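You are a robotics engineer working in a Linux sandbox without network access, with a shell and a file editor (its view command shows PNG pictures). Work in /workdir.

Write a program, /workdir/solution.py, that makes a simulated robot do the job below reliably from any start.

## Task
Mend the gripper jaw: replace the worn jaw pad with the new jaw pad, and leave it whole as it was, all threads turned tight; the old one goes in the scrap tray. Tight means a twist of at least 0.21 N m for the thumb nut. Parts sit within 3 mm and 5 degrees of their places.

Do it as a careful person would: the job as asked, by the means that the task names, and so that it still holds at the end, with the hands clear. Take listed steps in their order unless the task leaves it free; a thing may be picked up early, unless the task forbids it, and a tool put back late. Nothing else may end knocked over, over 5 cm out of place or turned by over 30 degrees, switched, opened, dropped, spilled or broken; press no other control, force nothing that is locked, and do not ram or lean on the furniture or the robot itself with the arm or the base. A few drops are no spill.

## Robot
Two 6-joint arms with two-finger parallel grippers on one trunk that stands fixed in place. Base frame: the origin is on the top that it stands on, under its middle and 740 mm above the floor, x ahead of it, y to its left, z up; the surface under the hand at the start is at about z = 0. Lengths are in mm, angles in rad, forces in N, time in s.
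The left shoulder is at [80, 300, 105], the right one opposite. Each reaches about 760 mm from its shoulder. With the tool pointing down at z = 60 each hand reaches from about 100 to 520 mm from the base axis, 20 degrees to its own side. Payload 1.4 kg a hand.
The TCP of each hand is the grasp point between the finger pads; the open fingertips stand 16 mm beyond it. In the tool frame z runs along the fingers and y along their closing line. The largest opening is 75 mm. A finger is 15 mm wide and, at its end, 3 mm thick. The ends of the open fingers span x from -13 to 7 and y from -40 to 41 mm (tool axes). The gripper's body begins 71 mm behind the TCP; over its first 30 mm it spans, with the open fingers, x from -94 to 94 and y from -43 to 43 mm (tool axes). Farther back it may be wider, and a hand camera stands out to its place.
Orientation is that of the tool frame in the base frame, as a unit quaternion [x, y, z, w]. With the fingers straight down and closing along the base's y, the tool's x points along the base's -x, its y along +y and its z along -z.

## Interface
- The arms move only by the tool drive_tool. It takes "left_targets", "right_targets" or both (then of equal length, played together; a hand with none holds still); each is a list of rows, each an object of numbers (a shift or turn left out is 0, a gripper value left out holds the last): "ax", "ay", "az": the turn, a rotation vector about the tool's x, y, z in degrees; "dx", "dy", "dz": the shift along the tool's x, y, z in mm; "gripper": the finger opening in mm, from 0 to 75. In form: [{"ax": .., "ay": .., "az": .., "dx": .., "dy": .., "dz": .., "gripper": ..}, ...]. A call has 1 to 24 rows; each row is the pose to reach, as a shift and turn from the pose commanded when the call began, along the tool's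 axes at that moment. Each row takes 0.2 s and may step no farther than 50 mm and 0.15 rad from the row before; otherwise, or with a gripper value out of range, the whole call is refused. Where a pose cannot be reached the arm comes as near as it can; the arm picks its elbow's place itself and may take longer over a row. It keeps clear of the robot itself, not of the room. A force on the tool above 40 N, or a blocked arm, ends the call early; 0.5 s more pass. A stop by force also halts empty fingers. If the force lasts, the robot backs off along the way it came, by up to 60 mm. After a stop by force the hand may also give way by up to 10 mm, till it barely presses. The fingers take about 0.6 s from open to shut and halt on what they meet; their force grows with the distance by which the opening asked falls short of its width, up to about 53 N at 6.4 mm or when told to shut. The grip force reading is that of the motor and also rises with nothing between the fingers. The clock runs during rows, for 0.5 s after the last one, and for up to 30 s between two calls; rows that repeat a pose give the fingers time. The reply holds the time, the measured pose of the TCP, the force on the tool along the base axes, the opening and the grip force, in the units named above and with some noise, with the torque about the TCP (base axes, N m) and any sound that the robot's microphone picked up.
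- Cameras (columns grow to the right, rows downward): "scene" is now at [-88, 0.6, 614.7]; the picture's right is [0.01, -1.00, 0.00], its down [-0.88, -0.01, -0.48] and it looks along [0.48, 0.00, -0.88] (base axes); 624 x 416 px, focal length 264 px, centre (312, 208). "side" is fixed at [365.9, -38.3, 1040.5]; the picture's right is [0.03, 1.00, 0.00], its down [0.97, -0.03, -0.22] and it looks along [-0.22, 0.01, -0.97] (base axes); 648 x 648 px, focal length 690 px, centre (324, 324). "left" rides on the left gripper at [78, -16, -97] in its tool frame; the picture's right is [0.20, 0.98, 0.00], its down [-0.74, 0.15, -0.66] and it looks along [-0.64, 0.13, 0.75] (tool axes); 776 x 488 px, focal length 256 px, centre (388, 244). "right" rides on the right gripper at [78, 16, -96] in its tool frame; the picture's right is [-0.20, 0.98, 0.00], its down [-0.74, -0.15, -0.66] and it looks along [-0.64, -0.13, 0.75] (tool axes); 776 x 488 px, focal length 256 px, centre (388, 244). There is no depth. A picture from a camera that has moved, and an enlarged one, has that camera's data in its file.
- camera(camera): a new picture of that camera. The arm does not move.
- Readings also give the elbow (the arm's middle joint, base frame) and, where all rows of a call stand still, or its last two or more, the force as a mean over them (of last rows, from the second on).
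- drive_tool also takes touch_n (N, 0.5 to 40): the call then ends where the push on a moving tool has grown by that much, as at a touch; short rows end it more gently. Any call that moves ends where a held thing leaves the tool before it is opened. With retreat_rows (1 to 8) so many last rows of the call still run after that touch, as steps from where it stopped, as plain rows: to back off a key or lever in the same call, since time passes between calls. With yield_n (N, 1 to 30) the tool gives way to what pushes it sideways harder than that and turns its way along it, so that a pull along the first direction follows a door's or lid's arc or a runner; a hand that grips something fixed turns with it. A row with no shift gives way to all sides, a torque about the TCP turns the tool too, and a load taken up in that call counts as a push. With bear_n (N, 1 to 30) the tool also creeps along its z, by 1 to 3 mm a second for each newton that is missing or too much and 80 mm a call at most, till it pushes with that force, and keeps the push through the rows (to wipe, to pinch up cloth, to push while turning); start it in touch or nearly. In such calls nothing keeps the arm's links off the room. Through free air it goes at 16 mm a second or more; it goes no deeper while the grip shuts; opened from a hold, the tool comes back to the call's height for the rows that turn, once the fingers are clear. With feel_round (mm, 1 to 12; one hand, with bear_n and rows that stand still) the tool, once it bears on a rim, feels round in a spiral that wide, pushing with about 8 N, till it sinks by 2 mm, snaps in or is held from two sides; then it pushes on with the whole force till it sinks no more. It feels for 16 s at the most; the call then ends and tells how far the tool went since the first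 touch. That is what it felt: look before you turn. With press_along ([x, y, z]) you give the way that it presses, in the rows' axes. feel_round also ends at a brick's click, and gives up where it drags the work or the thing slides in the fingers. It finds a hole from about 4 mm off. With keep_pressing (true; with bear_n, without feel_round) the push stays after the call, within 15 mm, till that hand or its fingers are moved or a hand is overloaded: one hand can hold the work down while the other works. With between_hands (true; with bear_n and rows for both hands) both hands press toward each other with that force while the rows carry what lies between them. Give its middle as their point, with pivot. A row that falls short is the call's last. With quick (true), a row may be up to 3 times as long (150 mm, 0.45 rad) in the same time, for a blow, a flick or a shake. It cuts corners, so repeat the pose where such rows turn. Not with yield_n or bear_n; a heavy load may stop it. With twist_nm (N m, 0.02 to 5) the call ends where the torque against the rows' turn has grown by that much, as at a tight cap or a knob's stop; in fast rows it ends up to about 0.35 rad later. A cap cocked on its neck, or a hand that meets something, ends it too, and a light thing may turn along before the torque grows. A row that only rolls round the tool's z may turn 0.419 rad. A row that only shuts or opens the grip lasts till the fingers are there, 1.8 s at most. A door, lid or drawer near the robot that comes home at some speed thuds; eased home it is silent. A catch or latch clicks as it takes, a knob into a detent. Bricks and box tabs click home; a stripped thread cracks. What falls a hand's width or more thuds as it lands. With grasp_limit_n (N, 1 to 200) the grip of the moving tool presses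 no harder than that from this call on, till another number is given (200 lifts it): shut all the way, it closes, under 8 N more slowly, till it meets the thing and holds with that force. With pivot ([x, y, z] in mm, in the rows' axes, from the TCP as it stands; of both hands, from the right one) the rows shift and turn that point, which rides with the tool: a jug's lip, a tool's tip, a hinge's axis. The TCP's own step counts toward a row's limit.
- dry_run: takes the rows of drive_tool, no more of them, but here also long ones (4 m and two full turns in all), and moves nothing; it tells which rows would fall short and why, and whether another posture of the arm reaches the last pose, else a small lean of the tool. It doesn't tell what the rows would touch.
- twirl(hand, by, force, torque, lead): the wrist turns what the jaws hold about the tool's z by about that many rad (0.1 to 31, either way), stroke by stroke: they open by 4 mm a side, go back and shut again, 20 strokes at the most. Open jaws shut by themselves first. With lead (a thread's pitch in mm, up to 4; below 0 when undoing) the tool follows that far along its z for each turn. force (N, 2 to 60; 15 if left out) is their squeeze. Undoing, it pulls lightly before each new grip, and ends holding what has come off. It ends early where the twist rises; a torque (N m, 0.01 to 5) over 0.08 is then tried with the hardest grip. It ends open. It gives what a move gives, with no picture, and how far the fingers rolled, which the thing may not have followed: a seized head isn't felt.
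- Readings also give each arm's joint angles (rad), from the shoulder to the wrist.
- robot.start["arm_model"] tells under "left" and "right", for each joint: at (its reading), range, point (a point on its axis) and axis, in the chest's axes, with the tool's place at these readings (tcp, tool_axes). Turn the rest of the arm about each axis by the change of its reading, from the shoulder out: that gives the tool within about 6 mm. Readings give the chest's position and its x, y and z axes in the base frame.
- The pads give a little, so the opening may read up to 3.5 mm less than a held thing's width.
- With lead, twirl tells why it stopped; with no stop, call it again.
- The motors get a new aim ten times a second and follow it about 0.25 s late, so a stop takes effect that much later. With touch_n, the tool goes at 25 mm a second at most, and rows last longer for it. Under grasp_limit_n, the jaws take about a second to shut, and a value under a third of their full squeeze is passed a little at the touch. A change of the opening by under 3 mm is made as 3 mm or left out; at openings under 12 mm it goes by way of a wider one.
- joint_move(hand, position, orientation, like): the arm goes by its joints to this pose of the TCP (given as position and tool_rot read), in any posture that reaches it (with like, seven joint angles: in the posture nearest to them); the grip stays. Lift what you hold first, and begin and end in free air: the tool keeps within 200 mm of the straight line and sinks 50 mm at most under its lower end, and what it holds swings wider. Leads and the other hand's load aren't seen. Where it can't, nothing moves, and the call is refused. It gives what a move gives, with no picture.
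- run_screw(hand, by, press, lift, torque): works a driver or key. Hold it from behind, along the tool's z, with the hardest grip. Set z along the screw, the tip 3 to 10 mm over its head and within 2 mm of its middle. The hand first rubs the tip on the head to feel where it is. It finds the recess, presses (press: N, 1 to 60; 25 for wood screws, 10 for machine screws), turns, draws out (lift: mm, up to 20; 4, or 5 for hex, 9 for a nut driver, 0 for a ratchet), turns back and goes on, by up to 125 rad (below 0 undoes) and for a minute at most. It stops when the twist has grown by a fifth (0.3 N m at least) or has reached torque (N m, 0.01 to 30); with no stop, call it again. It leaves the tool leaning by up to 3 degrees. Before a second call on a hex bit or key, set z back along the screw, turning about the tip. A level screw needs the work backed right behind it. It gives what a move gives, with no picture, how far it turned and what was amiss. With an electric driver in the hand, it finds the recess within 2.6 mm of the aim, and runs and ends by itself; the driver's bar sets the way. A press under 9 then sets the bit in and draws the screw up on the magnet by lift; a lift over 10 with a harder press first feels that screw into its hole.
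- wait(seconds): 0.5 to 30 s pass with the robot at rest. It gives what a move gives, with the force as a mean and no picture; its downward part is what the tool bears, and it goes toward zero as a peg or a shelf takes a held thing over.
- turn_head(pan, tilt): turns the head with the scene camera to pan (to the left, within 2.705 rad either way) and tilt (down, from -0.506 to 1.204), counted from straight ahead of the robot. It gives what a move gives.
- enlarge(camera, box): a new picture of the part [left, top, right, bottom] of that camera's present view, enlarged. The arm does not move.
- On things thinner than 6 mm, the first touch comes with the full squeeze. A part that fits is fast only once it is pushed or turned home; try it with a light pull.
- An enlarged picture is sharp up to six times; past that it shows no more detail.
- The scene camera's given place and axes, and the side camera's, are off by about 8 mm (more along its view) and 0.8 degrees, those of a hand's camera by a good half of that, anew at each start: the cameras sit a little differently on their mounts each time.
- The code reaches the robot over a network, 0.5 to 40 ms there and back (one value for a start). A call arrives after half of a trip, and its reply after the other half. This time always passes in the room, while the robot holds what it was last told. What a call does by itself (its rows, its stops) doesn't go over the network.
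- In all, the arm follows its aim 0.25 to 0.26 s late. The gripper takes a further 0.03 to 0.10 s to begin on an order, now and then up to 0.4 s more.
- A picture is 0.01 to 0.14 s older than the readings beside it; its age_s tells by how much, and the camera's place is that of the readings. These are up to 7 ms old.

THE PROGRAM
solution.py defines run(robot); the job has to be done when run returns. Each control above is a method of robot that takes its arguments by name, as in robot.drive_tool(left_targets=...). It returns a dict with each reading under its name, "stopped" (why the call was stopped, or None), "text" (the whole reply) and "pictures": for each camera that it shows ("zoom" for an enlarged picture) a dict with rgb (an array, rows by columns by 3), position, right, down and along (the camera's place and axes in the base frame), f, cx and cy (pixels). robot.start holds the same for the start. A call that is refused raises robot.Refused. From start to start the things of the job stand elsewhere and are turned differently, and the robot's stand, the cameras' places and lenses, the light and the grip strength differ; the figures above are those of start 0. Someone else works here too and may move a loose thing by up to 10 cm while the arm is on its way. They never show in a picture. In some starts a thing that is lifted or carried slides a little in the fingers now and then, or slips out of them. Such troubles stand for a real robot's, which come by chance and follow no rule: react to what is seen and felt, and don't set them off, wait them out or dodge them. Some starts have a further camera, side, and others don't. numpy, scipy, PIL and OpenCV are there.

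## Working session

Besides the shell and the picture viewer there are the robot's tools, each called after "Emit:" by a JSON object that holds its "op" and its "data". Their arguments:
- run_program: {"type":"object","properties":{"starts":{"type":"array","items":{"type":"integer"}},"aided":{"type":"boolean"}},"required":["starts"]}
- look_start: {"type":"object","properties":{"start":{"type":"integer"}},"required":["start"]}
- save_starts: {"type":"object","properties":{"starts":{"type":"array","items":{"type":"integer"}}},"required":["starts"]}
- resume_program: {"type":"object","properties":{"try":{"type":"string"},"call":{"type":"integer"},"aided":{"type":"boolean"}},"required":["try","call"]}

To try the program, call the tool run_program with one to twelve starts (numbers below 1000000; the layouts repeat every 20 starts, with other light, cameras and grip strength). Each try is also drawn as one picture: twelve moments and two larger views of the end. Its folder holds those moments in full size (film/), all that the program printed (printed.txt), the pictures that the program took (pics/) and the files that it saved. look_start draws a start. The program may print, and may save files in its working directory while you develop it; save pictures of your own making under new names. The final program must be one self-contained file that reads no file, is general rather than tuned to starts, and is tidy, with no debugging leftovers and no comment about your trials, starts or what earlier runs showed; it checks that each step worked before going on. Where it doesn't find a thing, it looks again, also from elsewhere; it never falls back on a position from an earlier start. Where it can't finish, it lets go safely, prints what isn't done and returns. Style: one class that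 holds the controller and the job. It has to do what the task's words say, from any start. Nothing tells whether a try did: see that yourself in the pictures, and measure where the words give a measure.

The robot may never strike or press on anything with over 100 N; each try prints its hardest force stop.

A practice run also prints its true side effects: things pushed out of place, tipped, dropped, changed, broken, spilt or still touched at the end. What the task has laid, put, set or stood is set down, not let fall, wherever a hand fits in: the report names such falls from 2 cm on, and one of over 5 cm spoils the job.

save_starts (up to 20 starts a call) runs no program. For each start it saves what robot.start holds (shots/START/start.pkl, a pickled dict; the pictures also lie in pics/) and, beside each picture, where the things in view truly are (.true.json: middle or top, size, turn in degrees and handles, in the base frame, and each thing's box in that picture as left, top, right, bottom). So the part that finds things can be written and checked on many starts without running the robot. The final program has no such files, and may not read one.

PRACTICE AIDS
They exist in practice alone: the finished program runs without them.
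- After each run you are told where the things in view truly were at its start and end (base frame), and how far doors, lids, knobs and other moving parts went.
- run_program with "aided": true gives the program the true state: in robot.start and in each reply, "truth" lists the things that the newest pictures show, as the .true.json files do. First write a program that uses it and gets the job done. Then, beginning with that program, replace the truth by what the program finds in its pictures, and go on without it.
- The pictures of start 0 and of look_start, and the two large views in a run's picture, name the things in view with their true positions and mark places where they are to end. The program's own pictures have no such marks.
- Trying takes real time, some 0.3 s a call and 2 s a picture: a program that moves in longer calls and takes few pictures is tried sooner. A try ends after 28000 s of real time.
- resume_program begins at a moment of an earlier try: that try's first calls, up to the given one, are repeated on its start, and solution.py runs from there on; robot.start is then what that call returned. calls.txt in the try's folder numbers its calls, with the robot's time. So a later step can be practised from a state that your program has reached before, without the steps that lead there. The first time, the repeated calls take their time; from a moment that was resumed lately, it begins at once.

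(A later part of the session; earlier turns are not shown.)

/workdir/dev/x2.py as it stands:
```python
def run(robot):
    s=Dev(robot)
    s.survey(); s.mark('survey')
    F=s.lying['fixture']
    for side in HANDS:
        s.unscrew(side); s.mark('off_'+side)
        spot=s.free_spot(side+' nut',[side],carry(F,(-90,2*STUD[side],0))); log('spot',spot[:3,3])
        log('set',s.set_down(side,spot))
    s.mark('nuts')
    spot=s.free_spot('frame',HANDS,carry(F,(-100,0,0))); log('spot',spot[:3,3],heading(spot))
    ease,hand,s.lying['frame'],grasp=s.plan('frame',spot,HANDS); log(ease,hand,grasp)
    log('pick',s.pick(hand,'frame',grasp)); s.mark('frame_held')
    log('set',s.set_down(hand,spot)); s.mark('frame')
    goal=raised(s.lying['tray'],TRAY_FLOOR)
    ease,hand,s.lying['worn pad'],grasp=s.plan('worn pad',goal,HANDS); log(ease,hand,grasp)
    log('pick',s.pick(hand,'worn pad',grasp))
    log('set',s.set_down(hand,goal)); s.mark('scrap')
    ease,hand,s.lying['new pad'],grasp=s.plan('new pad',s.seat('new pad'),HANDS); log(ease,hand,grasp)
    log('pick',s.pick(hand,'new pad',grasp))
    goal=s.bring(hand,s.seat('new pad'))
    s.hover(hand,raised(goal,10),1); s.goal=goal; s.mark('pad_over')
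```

View /tmp/a.png

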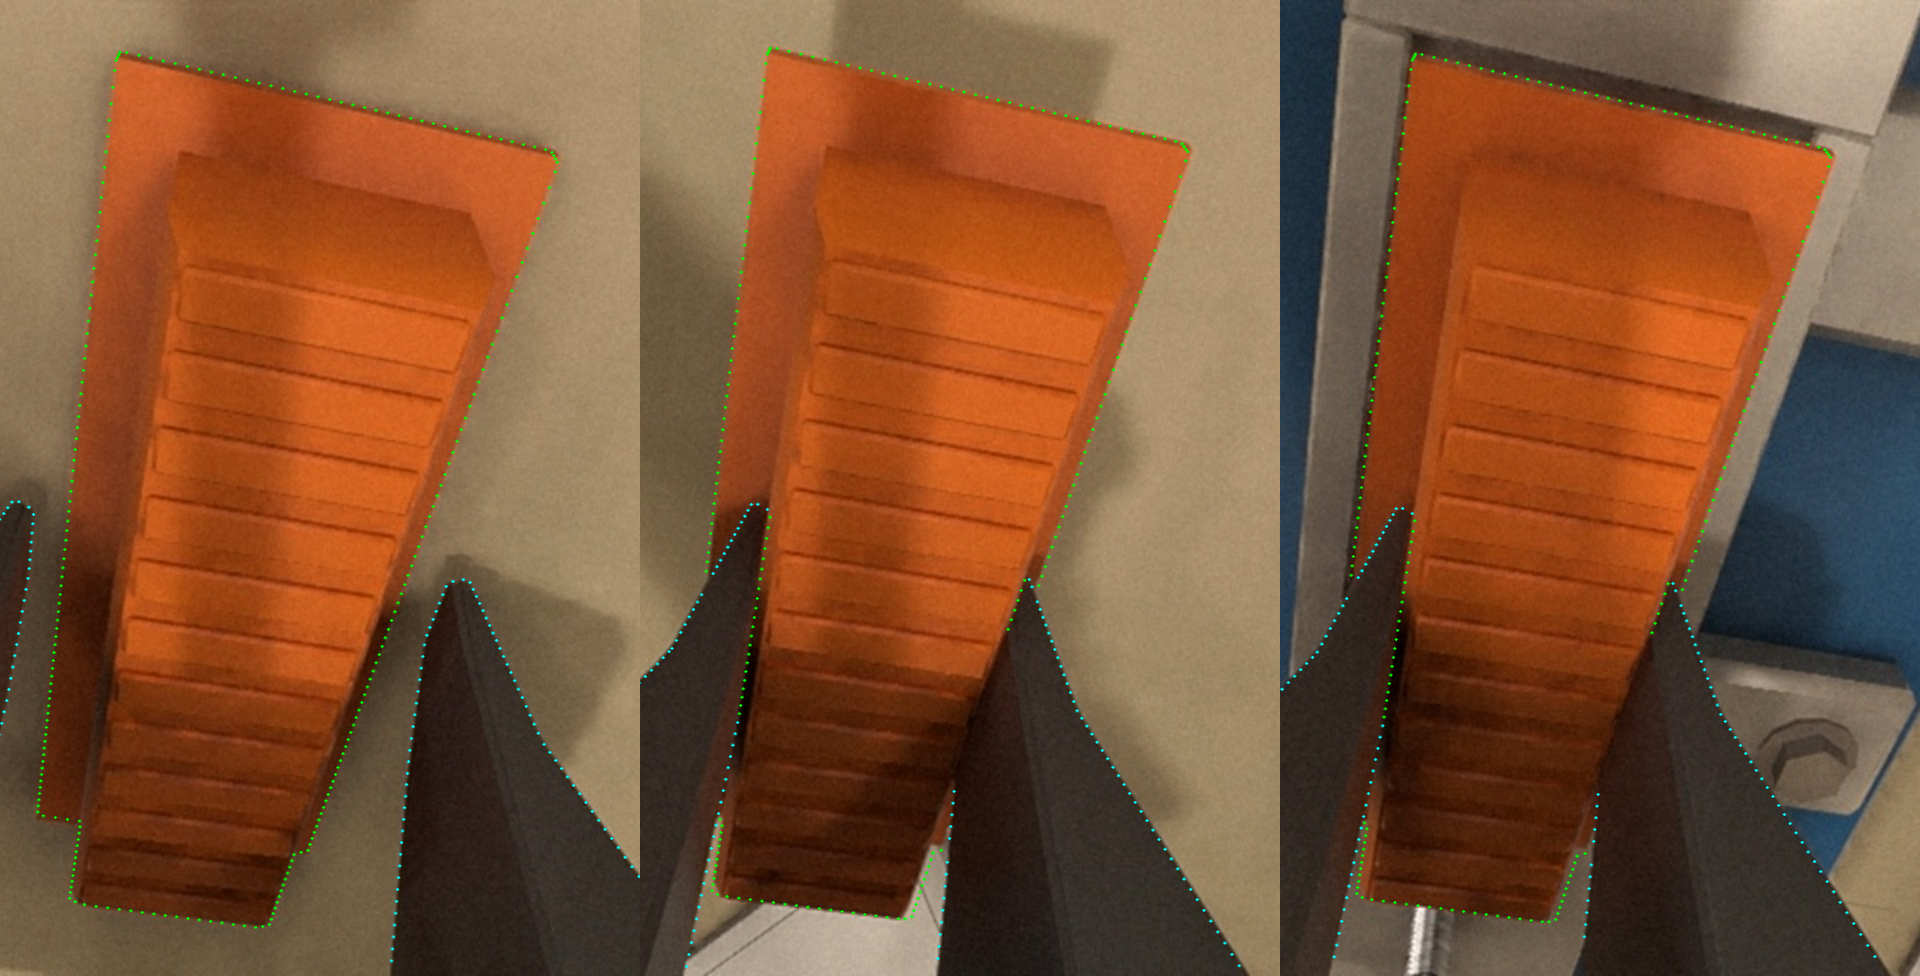

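```bash
cd /workdir/dev; cat mk.sh; wc -l src/*.py shim.py x2.py vf.py; cat src/a_geometry.py src/b_vision.py
```

```text
#!/bin/bash
# mk.sh [experiment file]: builds solution.py, with the shim if an experiment is given
cd /workdir/dev; cat src/[a-z]_*.py > core.py
if [ -n "$1" ]; then cat core.py shim.py "$1" > ../solution.py; else cp core.py ../solution.py; fi
python -m py_compile ../solution.py
  125 src/a_geometry.py
  209 src/b_vision.py
   48 src/c_things.py
  175 src/d_control.py
  134 src/e_seeing.py
  143 src/f_handling.py
   68 src/g_nuts.py
   56 shim.py
   21 x2.py
   26 vf.py
 1005 total
"""Replaces the worn pad of a gripper jaw.

Every thing is a set of convex solids whose outlines are fitted to the pictures. The fixture is the
reference: each look at it corrects a Kalman filter of the errors in the arm's readings."""
from types import SimpleNamespace

import cv2
import numpy as np
from scipy.spatial import ConvexHull
from scipy.spatial.transform import Rotation

# Rough colours of the materials, compared as brightness, red-green and yellow-blue on a log scale.
PAINTS = dict(table=(175, 150, 110), blue=(42, 70, 97), steel=(150, 140, 125), black=(53, 50, 46),
              brass=(134, 97, 26), orange=(180, 80, 28), brown=(110, 72, 47), red=(150, 25, 20),
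              finger=(42, 40, 38))
PAINT = {name: i for i, name in enumerate(PAINTS)}
OPPONENT = np.array([[1 / 3, 1 / 3, 1 / 3], [1.6, -1.6, 0], [0.8, 0.8, -1.6]], np.float32)
SHADES = np.log(np.array(list(PAINTS.values())) + 12.0) @ OPPONENT.T


def pose(position=(0, 0, 0), turn=(0, 0, 0)):
    """A 4 x 4 pose from a position and a rotation vector or matrix."""
    out = np.eye(4)
    turn = np.asarray(turn, float)
    out[:3, :3] = turn if turn.ndim == 2 else cv2.Rodrigues(turn)[0]
    out[:3, 3] = position
    return out


def inverse(a):
    return pose(-a[:3, :3].T @ a[:3, 3], a[:3, :3].T)


def carry(a, points):
    return np.asarray(points, float) @ a[:3, :3].T + a[:3, 3]


def rotvec(a):
    return Rotation.from_matrix(a[:3, :3]).as_rotvec()


def gap(a, b):
    """The shift and turn, in base axes, that lead from pose a to pose b."""
    return np.r_[b[:3, 3] - a[:3, 3], rotvec(b[:3, :3] @ a[:3, :3].T)]


def nudge(a, step):
    return pose(a[:3, 3] + step[:3], pose(turn=step[3:])[:3, :3] @ a[:3, :3])


def raised(a, by):
    return pose((0, 0, by)) @ a


def spin(degrees):
    return pose(turn=(0, 0, np.radians(degrees)))


def heading(a):
    """The direction of a pose's x axis, seen from above, in degrees."""
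    return np.degrees(np.arctan2(a[1, 0], a[0, 0]))


def tilt(a):
    return np.degrees(np.arccos(np.clip(a[2, 2], -1, 1)))


def wrap(degrees):
    return (degrees + 180) % 360 - 180


def downward(position, yaw, lean=0):
    """A tool pose with the fingers down, the camera toward yaw and the hand leaning that way."""
    return pose(position) @ spin(yaw) @ pose(turn=(np.pi, 0, 0)) @ pose(turn=(0, -np.radians(lean), 0))


def squared(offset):
    """The nearest pose in the tool's frame that lies midway between the fingers, its x along their line."""
    up = offset[:3, 2] * [1, 0, 1] / np.linalg.norm(offset[[0, 2], 2])
    across = np.array([0, np.copysign(1, offset[1, 0]), 0])
    return pose(offset[:3, 3] * [1, 0, 1], np.column_stack([across, np.cross(up, across), up]))


def solid(points, paint, traced=True):
    """A convex solid; one that is not traced only hides what lies behind it."""
    points = np.asarray(points, float)
    hull = ConvexHull(points)
    edges = [(*sorted(set(hull.simplices[i]) & set(hull.simplices[j])), i, j)
             for i, near in enumerate(hull.neighbors) for j in near
             if i < j and hull.equations[i, :3] @ hull.equations[j, :3] < 1 - 1e-9]
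    edges = np.array(edges)
    middle = (points.min(0) + points.max(0)) / 2
    return dict(points=points, planes=np.unique(hull.equations.round(7), axis=0), ends=edges[:, :2],
                faces=hull.equations[edges[:, 2:]], paint=PAINT[paint], traced=traced,
                middle=middle, radius=np.linalg.norm(points - middle, axis=1).max())


def block(x, y, z, paint, bevel=0.0, traced=True):
    """A box between the given limits, with its edges bevelled."""
    corners = np.array([(a, b, c) for a in x for b in y for c in z], float)
    if bevel:
        inward = np.sign(corners.mean(0) - corners) * bevel
        corners = np.vstack([corners + inward * keep for keep in 1 - np.eye(3)])
    return solid(corners, paint, traced)


def drum(x, y, radius, z, paint, traced=True):
    angles = np.arange(28) * 2 * np.pi / 28
    return solid([(x + radius * np.cos(a), y + radius * np.sin(a), h) for a in angles for h in z],
                 paint, traced)


def finger_shapes(opening):
    tip = np.array([[5.4, 0, 16], [-4.5, 0, 16], [6.3, 2.5, 16.2]])
    knee = np.array([[-15.2, -0.1, 4.5], [6.3, 8, -14.8], [6, -0.2, 7.7]])
    root = np.array([[-62.6, 2.8, -49.7], [7.6, 24.2, -55], [-1.3, 2, -55]])
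    shapes = [block((-100, 12), (-75, 75), (-110, -54), 'finger', traced=False)]
    for side in (1, -1):
        for points in (np.vstack([tip, knee]), np.vstack([knee, root])):
            shapes.append(solid((points + [0, opening / 2, 0]) * [1, side, 1], 'finger'))
    shapes += [block((-66, -25), (side * opening / 2 - 28, side * opening / 2 + 28), (-60, -47), 'finger',
                     traced=False) for side in (1, -1)]
    return shapes


def camera_pose(picture):
    return pose(picture['position'], rotvec(np.transpose([picture[k] for k in ('right', 'down', 'along')])))


def project(picture, points):
    """Pixels of points that are given in the camera's frame."""
    return points[..., :2] / points[..., 2:] * picture['f'] + [picture['cx'], picture['cy']]


def shows(picture, points):
    ahead = carry(inverse(picture['pose']), points)
    pixels = project(picture, ahead)
    return (ahead[:, 2] > 0).all() and (pixels > 0).all() and (pixels < picture['rgb'].shape[1::-1]).all()


def rays(picture, pixels):
    flat = (np.asarray(pixels, float) - [picture['cx'], picture['cy']]) / picture['f']
    return np.concatenate([flat, np.ones(flat.shape[:-1] + (1,))], axis=-1)


def cast(bodies, directions):
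    """Depth and paint of what each ray from the camera meets first."""
    depth = np.full(len(directions), np.inf)
    paint = np.zeros(len(directions), int)
    for shapes, at in bodies.values():
        eye = inverse(at)[:3, 3]
        along = directions @ at[:3, :3]
        unit = along / np.linalg.norm(along, axis=1, keepdims=True)
        for shape in shapes:
            to = shape['middle'] - eye
            near = np.flatnonzero(to @ to - (unit @ to) ** 2 < shape['radius'] ** 2)
            if not len(near):
                continue
            slope = along[near] @ shape['planes'][:, :3].T
            slope[slope == 0] = 1e-12
            reach = -(shape['planes'][:, :3] @ eye + shape['planes'][:, 3]) / slope
            enter = np.where(slope < 0, reach, -np.inf).max(1)
            leave = np.where(slope > 0, reach, np.inf).min(1)
            hit = (enter < leave) & (enter > 0) & (enter < depth[near])
            depth[near[hit]], paint[near[hit]] = enter[hit], shape['paint']
    return depth, paint


def outline(picture, bodies, moving, spacing):
    """Points on the visible outlines of the moving bodies, in the camera's frame, with their outward
    normals in the picture and the colour contrast that is to be expected across them."""
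    bodies = {name: (shapes, inverse(picture['pose']) @ at) for name, (shapes, at) in bodies.items()}
    found = [np.zeros((0, 6))]
    for shapes, at in (bodies[name] for name in moving):
        eye = np.append(inverse(at)[:3, 3], 1)
        for shape in shapes:
            front = shape['faces'] @ eye > 0
            ends = shape['ends'][front[:, 0] != front[:, 1]]
            if not shape['traced'] or not len(ends):
                continue
            corners = carry(at, shape['points'])
            a, b = corners[ends[:, 0]], corners[ends[:, 1]]
            length = np.linalg.norm(b - a, axis=1) * picture['f'] / np.maximum((a + b)[:, 2] / 2, 60)
            count = np.ceil(np.clip(length / spacing, 0.5, 150)).astype(int)
            edge = np.repeat(np.arange(len(ends)), count)
            share = (np.arange(len(edge)) - np.repeat(np.cumsum(count) - count, count) + 0.5) / count[edge]
            across = np.cross(a, b)[edge]
            across *= -np.sign(across @ corners.mean(0))[:, None]
            found.append(np.column_stack([a[edge] + (b - a)[edge] * share[:, None], across[:, :2],
                                          np.full(len(edge), shape['paint'])]))
    found = np.vstack(found)
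    found = found[found[:, 2] > 25]
    pixels = project(picture, found[:, :3])
    height, width = picture['rgb'].shape[:2]
    inside = ((pixels > 4) & (pixels < [width - 4, height - 4])).all(1)
    found, pixels = found[inside], pixels[inside]
    normals = found[:, 3:5] / np.linalg.norm(found[:, 3:5], axis=1, keepdims=True)
    depth, paint = (x.reshape(4, -1) for x in cast(bodies, rays(
        picture, np.vstack([pixels + k * normals for k in (-0.05, 0.05, -2.5, 2.5)]))))
    seen = ((depth[0] > found[:, 2] - 3) & (depth[1] > found[:, 2] - 0.5) & (paint[0] == found[:, 5])
            & (paint[0] != paint[1]) & (paint[2] == paint[0]) & (paint[3] == paint[1]))
    contrast = SHADES[paint[1]] - SHADES[paint[0]]
    seen &= np.linalg.norm(contrast, axis=1) > 0.4
    return found[seen, :3], normals[seen], contrast[seen]


def profiles(picture, pixels, normals, contrast, stride, half):
    """How well each place along each normal matches its expected edge, and the edge strength."""
    blurred = picture.setdefault('blurred', {})
    if stride not in blurred:
        blurred[stride] = cv2.GaussianBlur(picture['rgb'].astype(np.float32), (0, 0), 0.65 * stride)
    steps = np.arange(-half - 2, half + 3) * stride
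    lines = pixels[:, None] + steps[None, :, None] * normals[:, None] - 0.5
    sideways = (normals[:, ::-1] * [1, -1])[:, None] * 1.3 * stride
    colour = sum(cv2.remap(blurred[stride], (lines + k * sideways).astype(np.float32), None, cv2.INTER_LINEAR,
                           borderMode=cv2.BORDER_REPLICATE) for k in (-1, 0, 1)) / 3
    shade = np.log(colour + 12) @ OPPONENT.T
    jump = shade[:, 4:] - shade[:, :-4]
    size = np.linalg.norm(contrast, axis=1)[:, None]
    along = np.einsum('nsc,nc->ns', jump, contrast) / size
    agreement = np.clip(along / (np.linalg.norm(jump, axis=2) + 0.03), 0, 1)
    match = np.clip(along / (0.6 * size), 0, 1) * agreement ** 2
    strength = np.linalg.norm(colour[:, 3:-1] - colour[:, 1:-3], axis=2)
    return match, strength


def coarse_step(slope, match, spread, state, sigma):
    """The motion, sought by sampling, that puts most outline points on matching edges."""
    random = np.random.default_rng(0)
    pick = slice(None, None, 1 + len(slope) // 350)
    slope, match = slope[pick], np.ascontiguousarray(match[pick], np.float32)
    mean, scatter = np.zeros(6), np.diag(spread ** 2) * 1.5
    for blur in (4, 3, 2.2, 1.6, 1.2, 1, 0.8):
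        wide = cv2.GaussianBlur(cv2.dilate(match, np.ones((1, 2 * int(blur / 2) + 1))), (21, 1), blur)
        wide[:, [0, -1]] = 0
        tries = random.multivariate_normal(mean, scatter, 1200, method='cholesky')
        places = np.clip(tries @ slope.T + 40.5, 0, 80).astype(int)
        score = wide[np.arange(len(slope)), places].mean(1) - 0.002 * (((state + tries) / sigma) ** 2).sum(1)
        best = tries[np.argsort(score)[-40:]]
        mean, scatter = best.mean(0), 1.6 * np.cov(best.T) + np.diag(spread ** 2) * 1e-4
    return mean


def fine_step(slope, match, strength, state, sigma):
    """A robust least-squares step onto the nearest edges, the share of points that then lie on one,
    and the step's covariance."""
    index = np.arange(len(slope))
    peak = (strength[:, 1:-1] >= strength[:, :-2]) & (strength[:, 1:-1] > strength[:, 2:])
    worth = peak * match[:, 1:-1] * np.sqrt(strength[:, 1:-1]) * np.exp(-np.arange(-5, 6) ** 2 / 40)
    at = worth.argmax(1) + 1
    before, top, after = (strength[index, at + k] for k in (-1, 0, 1))
    offset = at - 6 + np.clip(0.5 * (before - after) / np.minimum(before - 2 * top + after, -1e-6), -1, 1)
    trust = np.where((worth.max(1) > 0) & (match[index, at] > 0.15), np.minimum(2 * match[index, at], 1), 0)
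    step = np.zeros(6)
    for scale in (3, 2, 1.5, 1, 1):
        weight = trust / (1 + ((offset - slope @ step) / scale) ** 2) / 9
        normal = slope.T @ (slope * weight[:, None]) + np.diag(sigma ** -2)
        step = np.linalg.solve(normal, slope.T @ (weight * offset) - state / sigma ** 2)
    found = (trust > 0) & (np.abs(offset - slope @ step) < 2)
    return step, found.sum() / max(len(found), 60), np.linalg.inv(normal)


def fit(pictures, bodies, moving, frame, sigma):
    """Moves some bodies as one until their outlines lie on the pictures' edges.

    The motion is sought along and about the axes of frame, with the given standard deviations. Returns
    the motion, the share of the outline that was found in the pictures, and the motion's covariance."""
    sigma = np.asarray(sigma, float)
    state, spread = np.zeros(6), sigma
    motion, share, doubt = np.eye(4), 0.0, np.diag(sigma ** 2)
    for coarse in (True, True, False, False, False):
        moved = {name: (shapes, motion @ at if name in moving else at) for name, (shapes, at) in bodies.items()}
        rows = []
        for picture in pictures:
            points, normals, contrast = outline(picture, moved, moving, 8 if coarse else 5)
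            if len(points) < 4:
                continue
            axes = inverse(picture['pose']) @ frame @ pose(state[:3])
            pull = np.column_stack([normals, -(normals * points[:, :2]).sum(1) / points[:, 2]])
            pull *= picture['f'] / points[:, 2:]
            slope = np.hstack([pull @ axes[:3, :3], np.cross(points - axes[:3, 3], pull) @ axes[:3, :3]])
            span = 3 * np.percentile(np.linalg.norm(slope * spread, axis=1), 80)
            stride, half = (int(np.clip(np.ceil(span / 40), 1, 8)), 40) if coarse else (1, 6)
            rows.append((slope / stride, *profiles(picture, project(picture, points), normals, contrast,
                                                   stride, half)))
        if not rows:
            return np.eye(4), 0.0, np.diag(sigma ** 2)
        slope, match, strength = (np.vstack(part) for part in zip(*rows))
        if coarse:
            step, spread = coarse_step(slope, match, spread, state, sigma), spread * 0.35
        else:
            step, share, doubt = fine_step(slope, match, strength, state, sigma)
        state = state + step
        motion = frame @ pose(state[:3], state[3:]) @ inverse(frame)
    return motion, share, doubt


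def top_view(picture, height):
    """The work area seen from above, as if all of it lay at this height: its points and their paints."""
    x, y = np.meshgrid(np.arange(-60, 520, GRID), np.arange(-600, 600, GRID), indexing='ij')
    points = np.dstack([x, y, np.full(x.shape, height)])
    ahead = carry(inverse(picture['pose']), points)
    ahead[..., 2] = np.maximum(ahead[..., 2], 1)
    pixels = (project(picture, ahead) - 0.5).astype(np.float32)
    seen = ((pixels >= 0) & (pixels <= np.array(picture['rgb'].shape[1::-1]) - 1)).all(2)
    shade = np.log(cv2.remap(picture['rgb'], pixels, None, cv2.INTER_LINEAR) + 12.0) @ OPPONENT.T
    table = seen & (np.linalg.norm(shade - SHADES[PAINT['table']], axis=2) < 0.7)
    if table.sum() > 500:
        shade += SHADES[PAINT['table']] - np.median(shade[table], axis=0)
    distance = np.linalg.norm((shade[:, :, None] - SHADES[:-1]) * [0.6, 1, 1], axis=3)
    return points, np.where(seen, distance.argmin(2), -1)


def candidates(picture, paint, size, height, allowed, count):
    """The level poses at which a patch of this paint and size best stands out from its surroundings."""
    points, paints = top_view(picture, height)
    mask = (paints == PAINT[paint]).astype(np.float32)
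    reach = int(np.hypot(*size) / 2 / GRID) + 8
    u, v = np.mgrid[-reach:reach + 1, -reach:reach + 1] * GRID
    yaws = np.arange(0, 180, 180 if size[0] == size[1] else 6)
    scores = []
    for c, s in zip(np.cos(np.radians(yaws)), np.sin(np.radians(yaws))):
        beyond = np.maximum(np.abs(c * u + s * v) - size[0] / 2, np.abs(c * v - s * u) - size[1] / 2)
        inside, around = beyond < 0, (beyond > 4) & (beyond < 16)
        scores.append(cv2.filter2D(mask, -1, (inside / inside.sum() - around / around.sum()).astype(np.float32)))
    score, best = np.max(scores, axis=0) * allowed(points), np.argmax(scores, axis=0)
    found = []
    while len(found) < count and score.max() > 0.15:
        peak = np.unravel_index(score.argmax(), score.shape)
        found.append(pose((*points[peak][:2], 0)) @ spin(yaws[best[peak]]))
        score[np.linalg.norm(points - points[peak], axis=2) < max(size) * 0.8] = 0
    return found
```

```bash
cd /workdir/dev; cat src/c_things.py src/d_control.py src/e_seeing.py
```

```text
def pad_shapes(paint):
    return [block((-22, 22), (-56, 56), (0, 4), paint), block((-14.4, 14.4), (-48.4, 48.4), (4, 24.4), paint),
            block((-13, 13), (-46.5, 46.5), (24.4, 26), paint)]


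def thing(shapes, paint, size, level, hold=0, width=0, squeeze=0):
    """A kind of thing: its solids (origin under its middle, length along y), the size and height of the
    patch that it shows from above, and the height, width and force at which it is gripped."""
    return SimpleNamespace(shapes=shapes, paint=paint, size=size, level=level, hold=hold, width=width,
                           squeeze=squeeze, points=np.vstack([shape['points'] for shape in shapes]))


STUD = {'left': 90, 'right': -90}
STUD_TOP, POCKET_FLOOR, BODY_TOP, FRAME_TOP, TRAY_FLOOR, PITCH = 55, 29, 33, 43, 4, 1.25
NUT = thing([drum(0, 0, 14, (11, 24), 'brass'), drum(0, 0, 7.6, (0, 11), 'brass')],
            'brass', (26, 26), 18, hold=20, width=27, squeeze=35)
THINGS = {
    'fixture': thing([block((-45, 85), (-150, 150), (0, 10), 'blue', 1.8),
                      block((-30, 30), (-125, 125), (10, BODY_TOP), 'steel', 0.7)]
                     + [block((30, 76), (y - 16, y + 16), (10, 23), 'steel', 2.7) for y in (45, -45)]
                     + [drum(0, y, 3.9, (BODY_TOP, 54.5), 'steel') for y in STUD.values()],
                     'blue', (130, 300), 10),
    'tray': thing([solid(np.vstack([drum(x, y, 9, (0, 35), 'red')['points'] for x in (-46, 46) for y in (-76, 76)]),
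                         'red')], 'red', (110, 170), 18),
    'frame': thing([block((-26, 26), (k * 50, k * 110), (0, 10), 'black') for k in (1, -1)]
                   + [block((k * 16, k * 26), (-50, 50), (0, 10), 'black') for k in (1, -1)],
                   'black', (52, 220), 8, hold=18.5, width=51.6, squeeze=50),
    'worn pad': thing(pad_shapes('brown'), 'brown', (44, 112), 12, hold=23, width=28.8, squeeze=35),
    'new pad': thing(pad_shapes('orange'), 'orange', (44, 112), 12, hold=23, width=28.8, squeeze=35),
    'left nut': NUT, 'right nut': NUT}
SEATS = {'worn pad': (0, 0, POCKET_FLOOR), 'new pad': (0, 0, POCKET_FLOOR), 'frame': (0, 0, BODY_TOP),
         'left nut': (0, STUD['left'], FRAME_TOP), 'right nut': (0, STUD['right'], FRAME_TOP)}

HANDS = ('left', 'right')
JOINTS = [0, 1, 3, 4, 5, 6]
# Errors of an arm's readings: six joint offsets, two sags, the base's place, and play at the tool.
PLAY = np.array([0.7, 0.7, 0.7, 0.005, 0.005, 0.005])
ERROR = np.r_[0, -0.025, 0, 0, 0, 0, 0.025, 0.015, np.zeros(9)]
ERROR_SIGMA = np.r_[0.02, 0.015, 0.02, 0.025, 0.04, 0.06, 0.008, 0.008, 9, 9, 3, PLAY]
# Balls (x, y, z, radius) in the tool's frame that cover the hand.
HAND_BALLS = np.array([[0, 0, 0, 42], [75, 0, -100, 45], [-44, 0, -85, 62], [-44, 0, -170, 50]])
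GRID = 3.0
CRUISE = 98
SWEEP = 97
THREAD_START = 49.7
LEVEL = (4, 4, 2, 0.015, 0.015, 0.04)


class Mender:
    def __init__(self, robot):
        self.robot = robot
        self.now = robot.start
        self.arms = robot.start['arm_model']
        self.chest = pose(robot.start['chest position'], np.transpose(robot.start['chest axes']))
        self.mount = {hand: inverse(self.read(hand)) @ camera_pose(robot.start['pictures'][hand])
                      for hand in HANDS}
        self.mount['scene'] = np.eye(4)
        self.error = {hand: ERROR for hand in HANDS}
        self.doubt = {hand: np.diag(ERROR_SIGMA ** 2) for hand in HANDS}
        self.lying = {}
        self.held = {}
        self.active = None

    # ---- The arms

    def call(self, control, **arguments):
        reply = getattr(self.robot, control)(**arguments)
        if 'left_position' in reply:
            self.now = reply
        return reply

    def read(self, hand):
        return pose(self.now[hand + '_position'], Rotation.from_quat(self.now[hand + '_tool_rot']).as_matrix())

    def joints(self, hand):
        return np.array(self.now[hand + '_joint angles'])[JOINTS]

    def width(self, hand):
        return self.now[hand + '_gripper_width']

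    def base(self, hand):
        return carry(self.chest, self.arms[hand]['point'][0])[:2]

    def bearing(self, hand, point):
        """The direction from the arm's base to a point, in degrees."""
        x, y = point[:2] - self.base(hand)
        return np.degrees(np.arctan2(y, x))

    def chain(self, hand, joints):
        """The tool's pose as it reads at these joint angles, its Jacobian, and how the errors move it."""
        arm, at, points, axes = self.arms[hand], self.chest, [], []
        for index, angle in zip(JOINTS, joints):
            axis = np.array(arm['axis'][index]) / np.linalg.norm(arm['axis'][index])
            point = np.array(arm['point'][index])
            points.append(carry(at, point))
            axes.append(at[:3, :3] @ axis)
            at = at @ pose(point, axis * (angle - arm['at'][index])) @ pose(-point)
        at = at @ pose(arm['tcp'], rotvec(np.transpose(arm['tool_axes'])))
        points, axes = np.array(points), np.array(axes)
        jacobian = np.vstack([np.cross(axes, at[:3, 3] - points).T, axes.T])
        load = (np.cross((points[4] + at[:3, 3]) / 2 - points, [0, 0, -1]) * axes).sum(1) / 300
        return at, jacobian, np.hstack([jacobian, (jacobian * load)[:, 1:3], np.eye(6)[:, :3], np.eye(6)])

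    def tool(self, hand):
        """Where the tool truly is."""
        return nudge(self.read(hand), self.chain(hand, self.joints(hand))[2] @ self.error[hand])

    def solve(self, hand, goal, joints):
        """The joint angles that bring the tool to goal, the readings' error there, and the miss."""
        weight = np.array([1, 1, 1, 200, 200, 200])
        for _ in range(25):
            at, jacobian, effect = self.chain(hand, joints)
            miss = gap(nudge(at, effect @ self.error[hand]), goal) * weight
            if np.linalg.norm(miss) < 0.05:
                break
            slope = jacobian * weight[:, None]
            step = np.linalg.solve(slope.T @ slope + 25 * np.eye(6), slope.T @ miss)
            joints = joints + step / max(1, np.abs(step).max() / 0.4)
        return joints, effect @ self.error[hand], np.linalg.norm(miss)

    def ease(self, hand, goal):
        """How far a pose stays from the joints' limits and from the robot's posts; below 0 it is barred."""
        arm, bearing = self.arms[hand], self.bearing(hand, carry(goal, HAND_BALLS[3, :3]))
        roll = wrap(heading(goal) - bearing - 180)
        seed = np.array([np.radians(bearing) * np.sign(arm['axis'][0][2]), 0.3, 1.7, 1.1, np.pi / 2,
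                         np.radians(roll) * np.sign(arm['axis'][6][2])])
        if abs(roll) > 135:
            return -1.0
        joints, _, miss = self.solve(hand, goal, seed)
        low, high = np.array(arm['range'])[JOINTS].T
        balls = carry(goal, HAND_BALLS[:, :3])[:, :2]
        posts = [np.linalg.norm(balls - post, axis=1) - HAND_BALLS[:, 3] - radius
                 for post, radius in (((0, 0), 35), (self.base(hand), 45))]
        return -1.0 if miss > 1 else min((joints - low).min(), (high - joints).min(), np.min(posts) / 150)

    def rows(self, hand, steps, **options):
        """Drives by poses that are given in the frame of the present command."""
        opening = {'gripper': options.pop('gripper')} if 'gripper' in options else {}
        rows = [dict(zip(('dx', 'dy', 'dz', 'ax', 'ay', 'az'),
                         np.r_[step[:3, 3], np.degrees(rotvec(step))].tolist()), **opening) for step in steps]
        return self.call('drive_tool', **{hand + '_targets': rows}, **options)

    def follow(self, hand, path, **options):
        """Leads the true tool through these poses; returns why it stopped early, if it did."""
        while path:
            joints, back, steps = self.joints(hand), inverse(self.read(hand)), [np.eye(4)]
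            while path and len(steps) <= 24:
                joints, error, _ = self.solve(hand, path[0], joints)
                step = gap(steps[-1], back @ nudge(path[0], -error))
                parts = np.ceil(max(np.linalg.norm(step[:3]) / 45, np.linalg.norm(step[3:]) / 0.149, 1))
                steps.append(nudge(steps[-1], step / parts))
                path = path[1:] if parts == 1 else path
            stopped = self.rows(hand, steps[1:], **options)['stopped']
            if stopped:
                return stopped
        return None

    def line(self, hand, goal, stride=25, **options):
        start = self.tool(hand)
        step = gap(start, goal)
        count = int(np.ceil(max(np.linalg.norm(step[:3]) / stride, np.linalg.norm(step[3:]) / 0.12, 1)))
        return self.follow(hand, [nudge(start, step * (k + 1) / count) for k in range(count)], **options)

    def settle(self, hand, goal, within=0.7, tries=4, **options):
        """Goes to a pose, and corrects what friction leaves over."""
        for _ in range(tries):
            miss = gap(self.tool(hand), goal)
            if np.linalg.norm(miss[:3]) < within and np.linalg.norm(miss[3:]) < within / 60:
                return True
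            if self.line(hand, goal, **options):
                return False
        return np.linalg.norm(gap(self.tool(hand), goal)[:3]) < 3 * within

    def rise(self, hand, height, **options):
        for _ in range(3):
            start = self.tool(hand)
            if start[2, 3] > height - 3 or self.line(hand, raised(start, height - start[2, 3]), **options):
                break

    def cruise(self, hand, goal, **options):
        """Goes over everything to a pose: straight, but round the arm's base and within the roll's range."""
        height = max(CRUISE, goal[2, 3]) if hand not in self.held else self.carrying_height(hand)
        self.rise(hand, height)
        start, base = self.tool(hand), self.base(hand)
        ends = []
        for at in (start, goal):
            bearing = self.bearing(hand, carry(at, HAND_BALLS[3, :3]))
            roll = wrap(heading(at) - bearing - 180)
            bearing = self.bearing(hand, at[:3, 3]) + wrap(bearing - self.bearing(hand, at[:3, 3]))
            ends.append(np.r_[at[:2, 3], np.linalg.norm(at[:2, 3] - base),
                              bearing + roll - self.bearing(hand, at[:3, 3]),
                              rotvec(inverse(downward(at[:3, 3], heading(at))) @ at)])
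        swing = abs(self.bearing(hand, start[:3, 3]) - self.bearing(hand, goal[:3, 3]))
        step = ends[1] - ends[0]
        count = int(np.ceil(max(np.linalg.norm(step[:2]) / 28, (swing + abs(step[3])) / 7.5, 2)))
        path = []
        for share in np.arange(1, count + 1) / count:
            now = ends[0] + step * share
            out = now[:2] - base
            point = base + out * max(1, min(now[2], 230) / np.linalg.norm(out))
            path.append(downward((*point, height), self.bearing(hand, point) + 180 + now[3]) @ pose(turn=now[4:]))
        return self.follow(hand, path + ([goal] if abs(goal[2, 3] - height) > 2 else []), **options)

    def carrying_height(self, hand):
        name, offset = self.held[hand]
        tool = self.tool(hand)
        return STUD_TOP + 10 + tool[2, 3] - carry(tool @ offset, THINGS[name].points)[:, 2].min()

    def use(self, hand):
        """Clears the other hand out of the way."""
        if self.active not in (None, hand):
            self.rest(self.active)
        self.active = hand

    def rest(self, hand, bearing=50):
        bearing *= np.sign(self.base(hand)[1])
        point = carry(pose((*self.base(hand), 0)) @ spin(bearing), (215, 0, 115))
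        self.cruise(hand, downward(point, bearing + 180))
        self.active = None

    def grip(self, hand, opening, force=200):
        self.rows(hand, [np.eye(4)], gripper=opening, grasp_limit_n=force)

    # ---- Seeing

    def bodies(self):
        bodies = {name: (THINGS[name].shapes, at) for name, at in self.lying.items()}
        for hand in HANDS:
            tool = self.tool(hand)
            bodies[hand] = (finger_shapes(self.width(hand)), tool)
            if hand in self.held:
                name, offset = self.held[hand]
                bodies[name] = (THINGS[name].shapes, tool @ offset)
        return bodies

    def place_camera(self, camera, pictures):
        for picture in pictures:
            picture['pose'] = (self.tool(camera) if camera in HANDS else camera_pose(picture)) @ self.mount[camera]
        return pictures

    def snap(self, camera):
        return self.place_camera(camera, [dict(self.call('camera', camera=camera)['pictures'][camera])])[0]

    def zoom(self, camera, whole, points):
        """An enlarged picture of the part of a view that holds these points."""
        ahead = carry(inverse(whole['pose']), points)
        ahead[:, 2] = np.maximum(ahead[:, 2], 20)
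        size = np.array(whole['rgb'].shape[1::-1])
        pixels = np.clip(project(whole, ahead), 0, size)
        half = size / 2 * np.clip(((np.ptp(pixels, axis=0) + 24) / size).max(), 1 / 6, 0.7)
        middle = np.clip((pixels.min(0) + pixels.max(0)) / 2, half, size - half)
        box = np.r_[middle - half, middle + half].round().astype(int).tolist()
        return dict(self.call('enlarge', camera=camera, box=box)['pictures']['zoom'], pose=whole['pose'])

    def corners(self, name):
        return carry(self.bodies()[name][1], THINGS[name].points)

    def calibrate(self, hand):
        """Finds how the camera sits on the hand, from the outline of the fingers."""
        for bearing in (50, 70, 30):
            self.rest(hand, bearing)
            whole, tool = self.snap(hand), self.tool(hand)
            fingers = finger_shapes(self.width(hand))
            close = self.zoom(hand, whole, carry(tool, np.vstack([shape['points'] for shape in fingers[1:5:2]])))
            motion, share, _ = fit([whole, close], {hand: (fingers, tool)}, [hand], whole['pose'],
                                   (5, 5, 5, 0.005, 0.005, 0.005))
            if share > 0.8:
                self.mount[hand] = inverse(motion @ tool) @ whole['pose']
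                return
        raise RuntimeError(f'the {hand} camera does not show its fingers clearly')

    def register(self, camera, pictures):
        """Corrects the camera's place by where its pictures show the fixture."""
        if camera not in HANDS:
            eye = pictures[0]['pose']
            motion, share, _ = fit(pictures, self.bodies(), ['fixture'], eye, (6, 6, 10, 0.008, 0.008, 0.012))
            if share > 0.5:
                self.mount[camera] = self.mount[camera] @ inverse(motion @ eye) @ eye
            self.place_camera(camera, pictures)
            return share > 0.5
        tool, effect = self.tool(camera), self.chain(camera, self.joints(camera))[2]
        doubt = self.doubt[camera] + np.diag(np.r_[np.zeros(11), PLAY ** 2])
        expected = effect @ doubt @ effect.T
        for leeway in (2, 4):
            motion, share, noise = fit(pictures, self.bodies(), ['fixture'], pose(tool[:3, 3]),
                                       leeway * np.sqrt(np.diag(expected)))
            if share > 0.6:
                gain = doubt @ effect.T @ np.linalg.inv(expected + noise)
                self.error[camera] = self.error[camera] + gain @ gap(tool, inverse(motion) @ tool)
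                self.doubt[camera] = doubt - gain @ effect @ doubt
                self.place_camera(camera, pictures)
                break
        return share > 0.6

    def look(self, camera, name):
        """A whole and an enlarged picture of a thing, placed by the fixture as far as it shows."""
        whole = self.snap(camera)
        pictures = [whole, self.zoom(camera, whole, self.corners(name))]
        self.register(camera, pictures)
        return pictures

    def refit(self, name, pictures, sigma=LEVEL):
        """Measures anew where a lying thing is; tells whether it was seen there."""
        motion, share, _ = fit(pictures, self.bodies(), [name], self.lying[name], sigma)
        if share > 0.55:
            self.lying[name] = motion @ self.lying[name]
        return share > 0.55

    def search(self, name, camera):
        """Seeks a thing in all that a camera shows of the table before the leaflet."""
        kind, whole = THINGS[name], self.snap(camera)
        self.lying.pop(name, None)
        for at in candidates(whole, kind.paint, kind.size, kind.level, self.in_work_area, 3):
            middle = (kind.points.min(0) + kind.points.max(0)) / 2
            self.lying[name] = at @ spin(180 * (at[0, 0] < 0)) @ pose(-middle * [1, 1, 0])
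            pictures = [self.zoom(camera, whole, self.corners(name))]
            depth = 10 if name == 'fixture' else 4
            self.refit(name, pictures, (9, 9, depth, 0.015, 0.015, 0.08))
            if self.refit(name, pictures) and shows(whole, self.corners(name)):
                return True
            del self.lying[name]
        return False

    def in_work_area(self, points):
        if 'fixture' not in self.lying:
            return points[..., 0] < 400
        x, y, _ = np.moveaxis(carry(inverse(self.lying['fixture']), points), -1, 0)
        return (x < 100) | (np.abs(y) > 200)

    def find(self, name):
        """Looks for a thing from the head, with the arms in different places, and from the hands."""
        for bearing in (None, 50, 85, 0):
            for hand in HANDS:
                if bearing is not None and hand not in self.held:
                    self.rest(hand, bearing)
            if any(self.search(name, camera) for camera in ('scene', *HANDS)):
                return
        raise RuntimeError(f'the {name} was not found')

    def seat(self, name):
        return self.lying['fixture'] @ pose(SEATS[name])

    def survey(self):
        for hand in HANDS:
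            tool = self.tool(hand)
            self.line(hand, pose((270, tool[1, 3], 115), tool[:3, :3]))
        for hand in HANDS:
            self.calibrate(hand)
        self.call('turn_head', pan=0, tilt=1.1)
        self.find('fixture')
        seen = self.lying['fixture']
        self.lying['fixture'] = pose(seen[:3, 3] * [1, 1, 0]) @ spin(heading(seen))
        self.lying.update({name: self.seat(name) for name in SEATS if name != 'new pad'})
        self.look('scene', 'fixture')
        self.find('tray')
        self.find('new pad')
```

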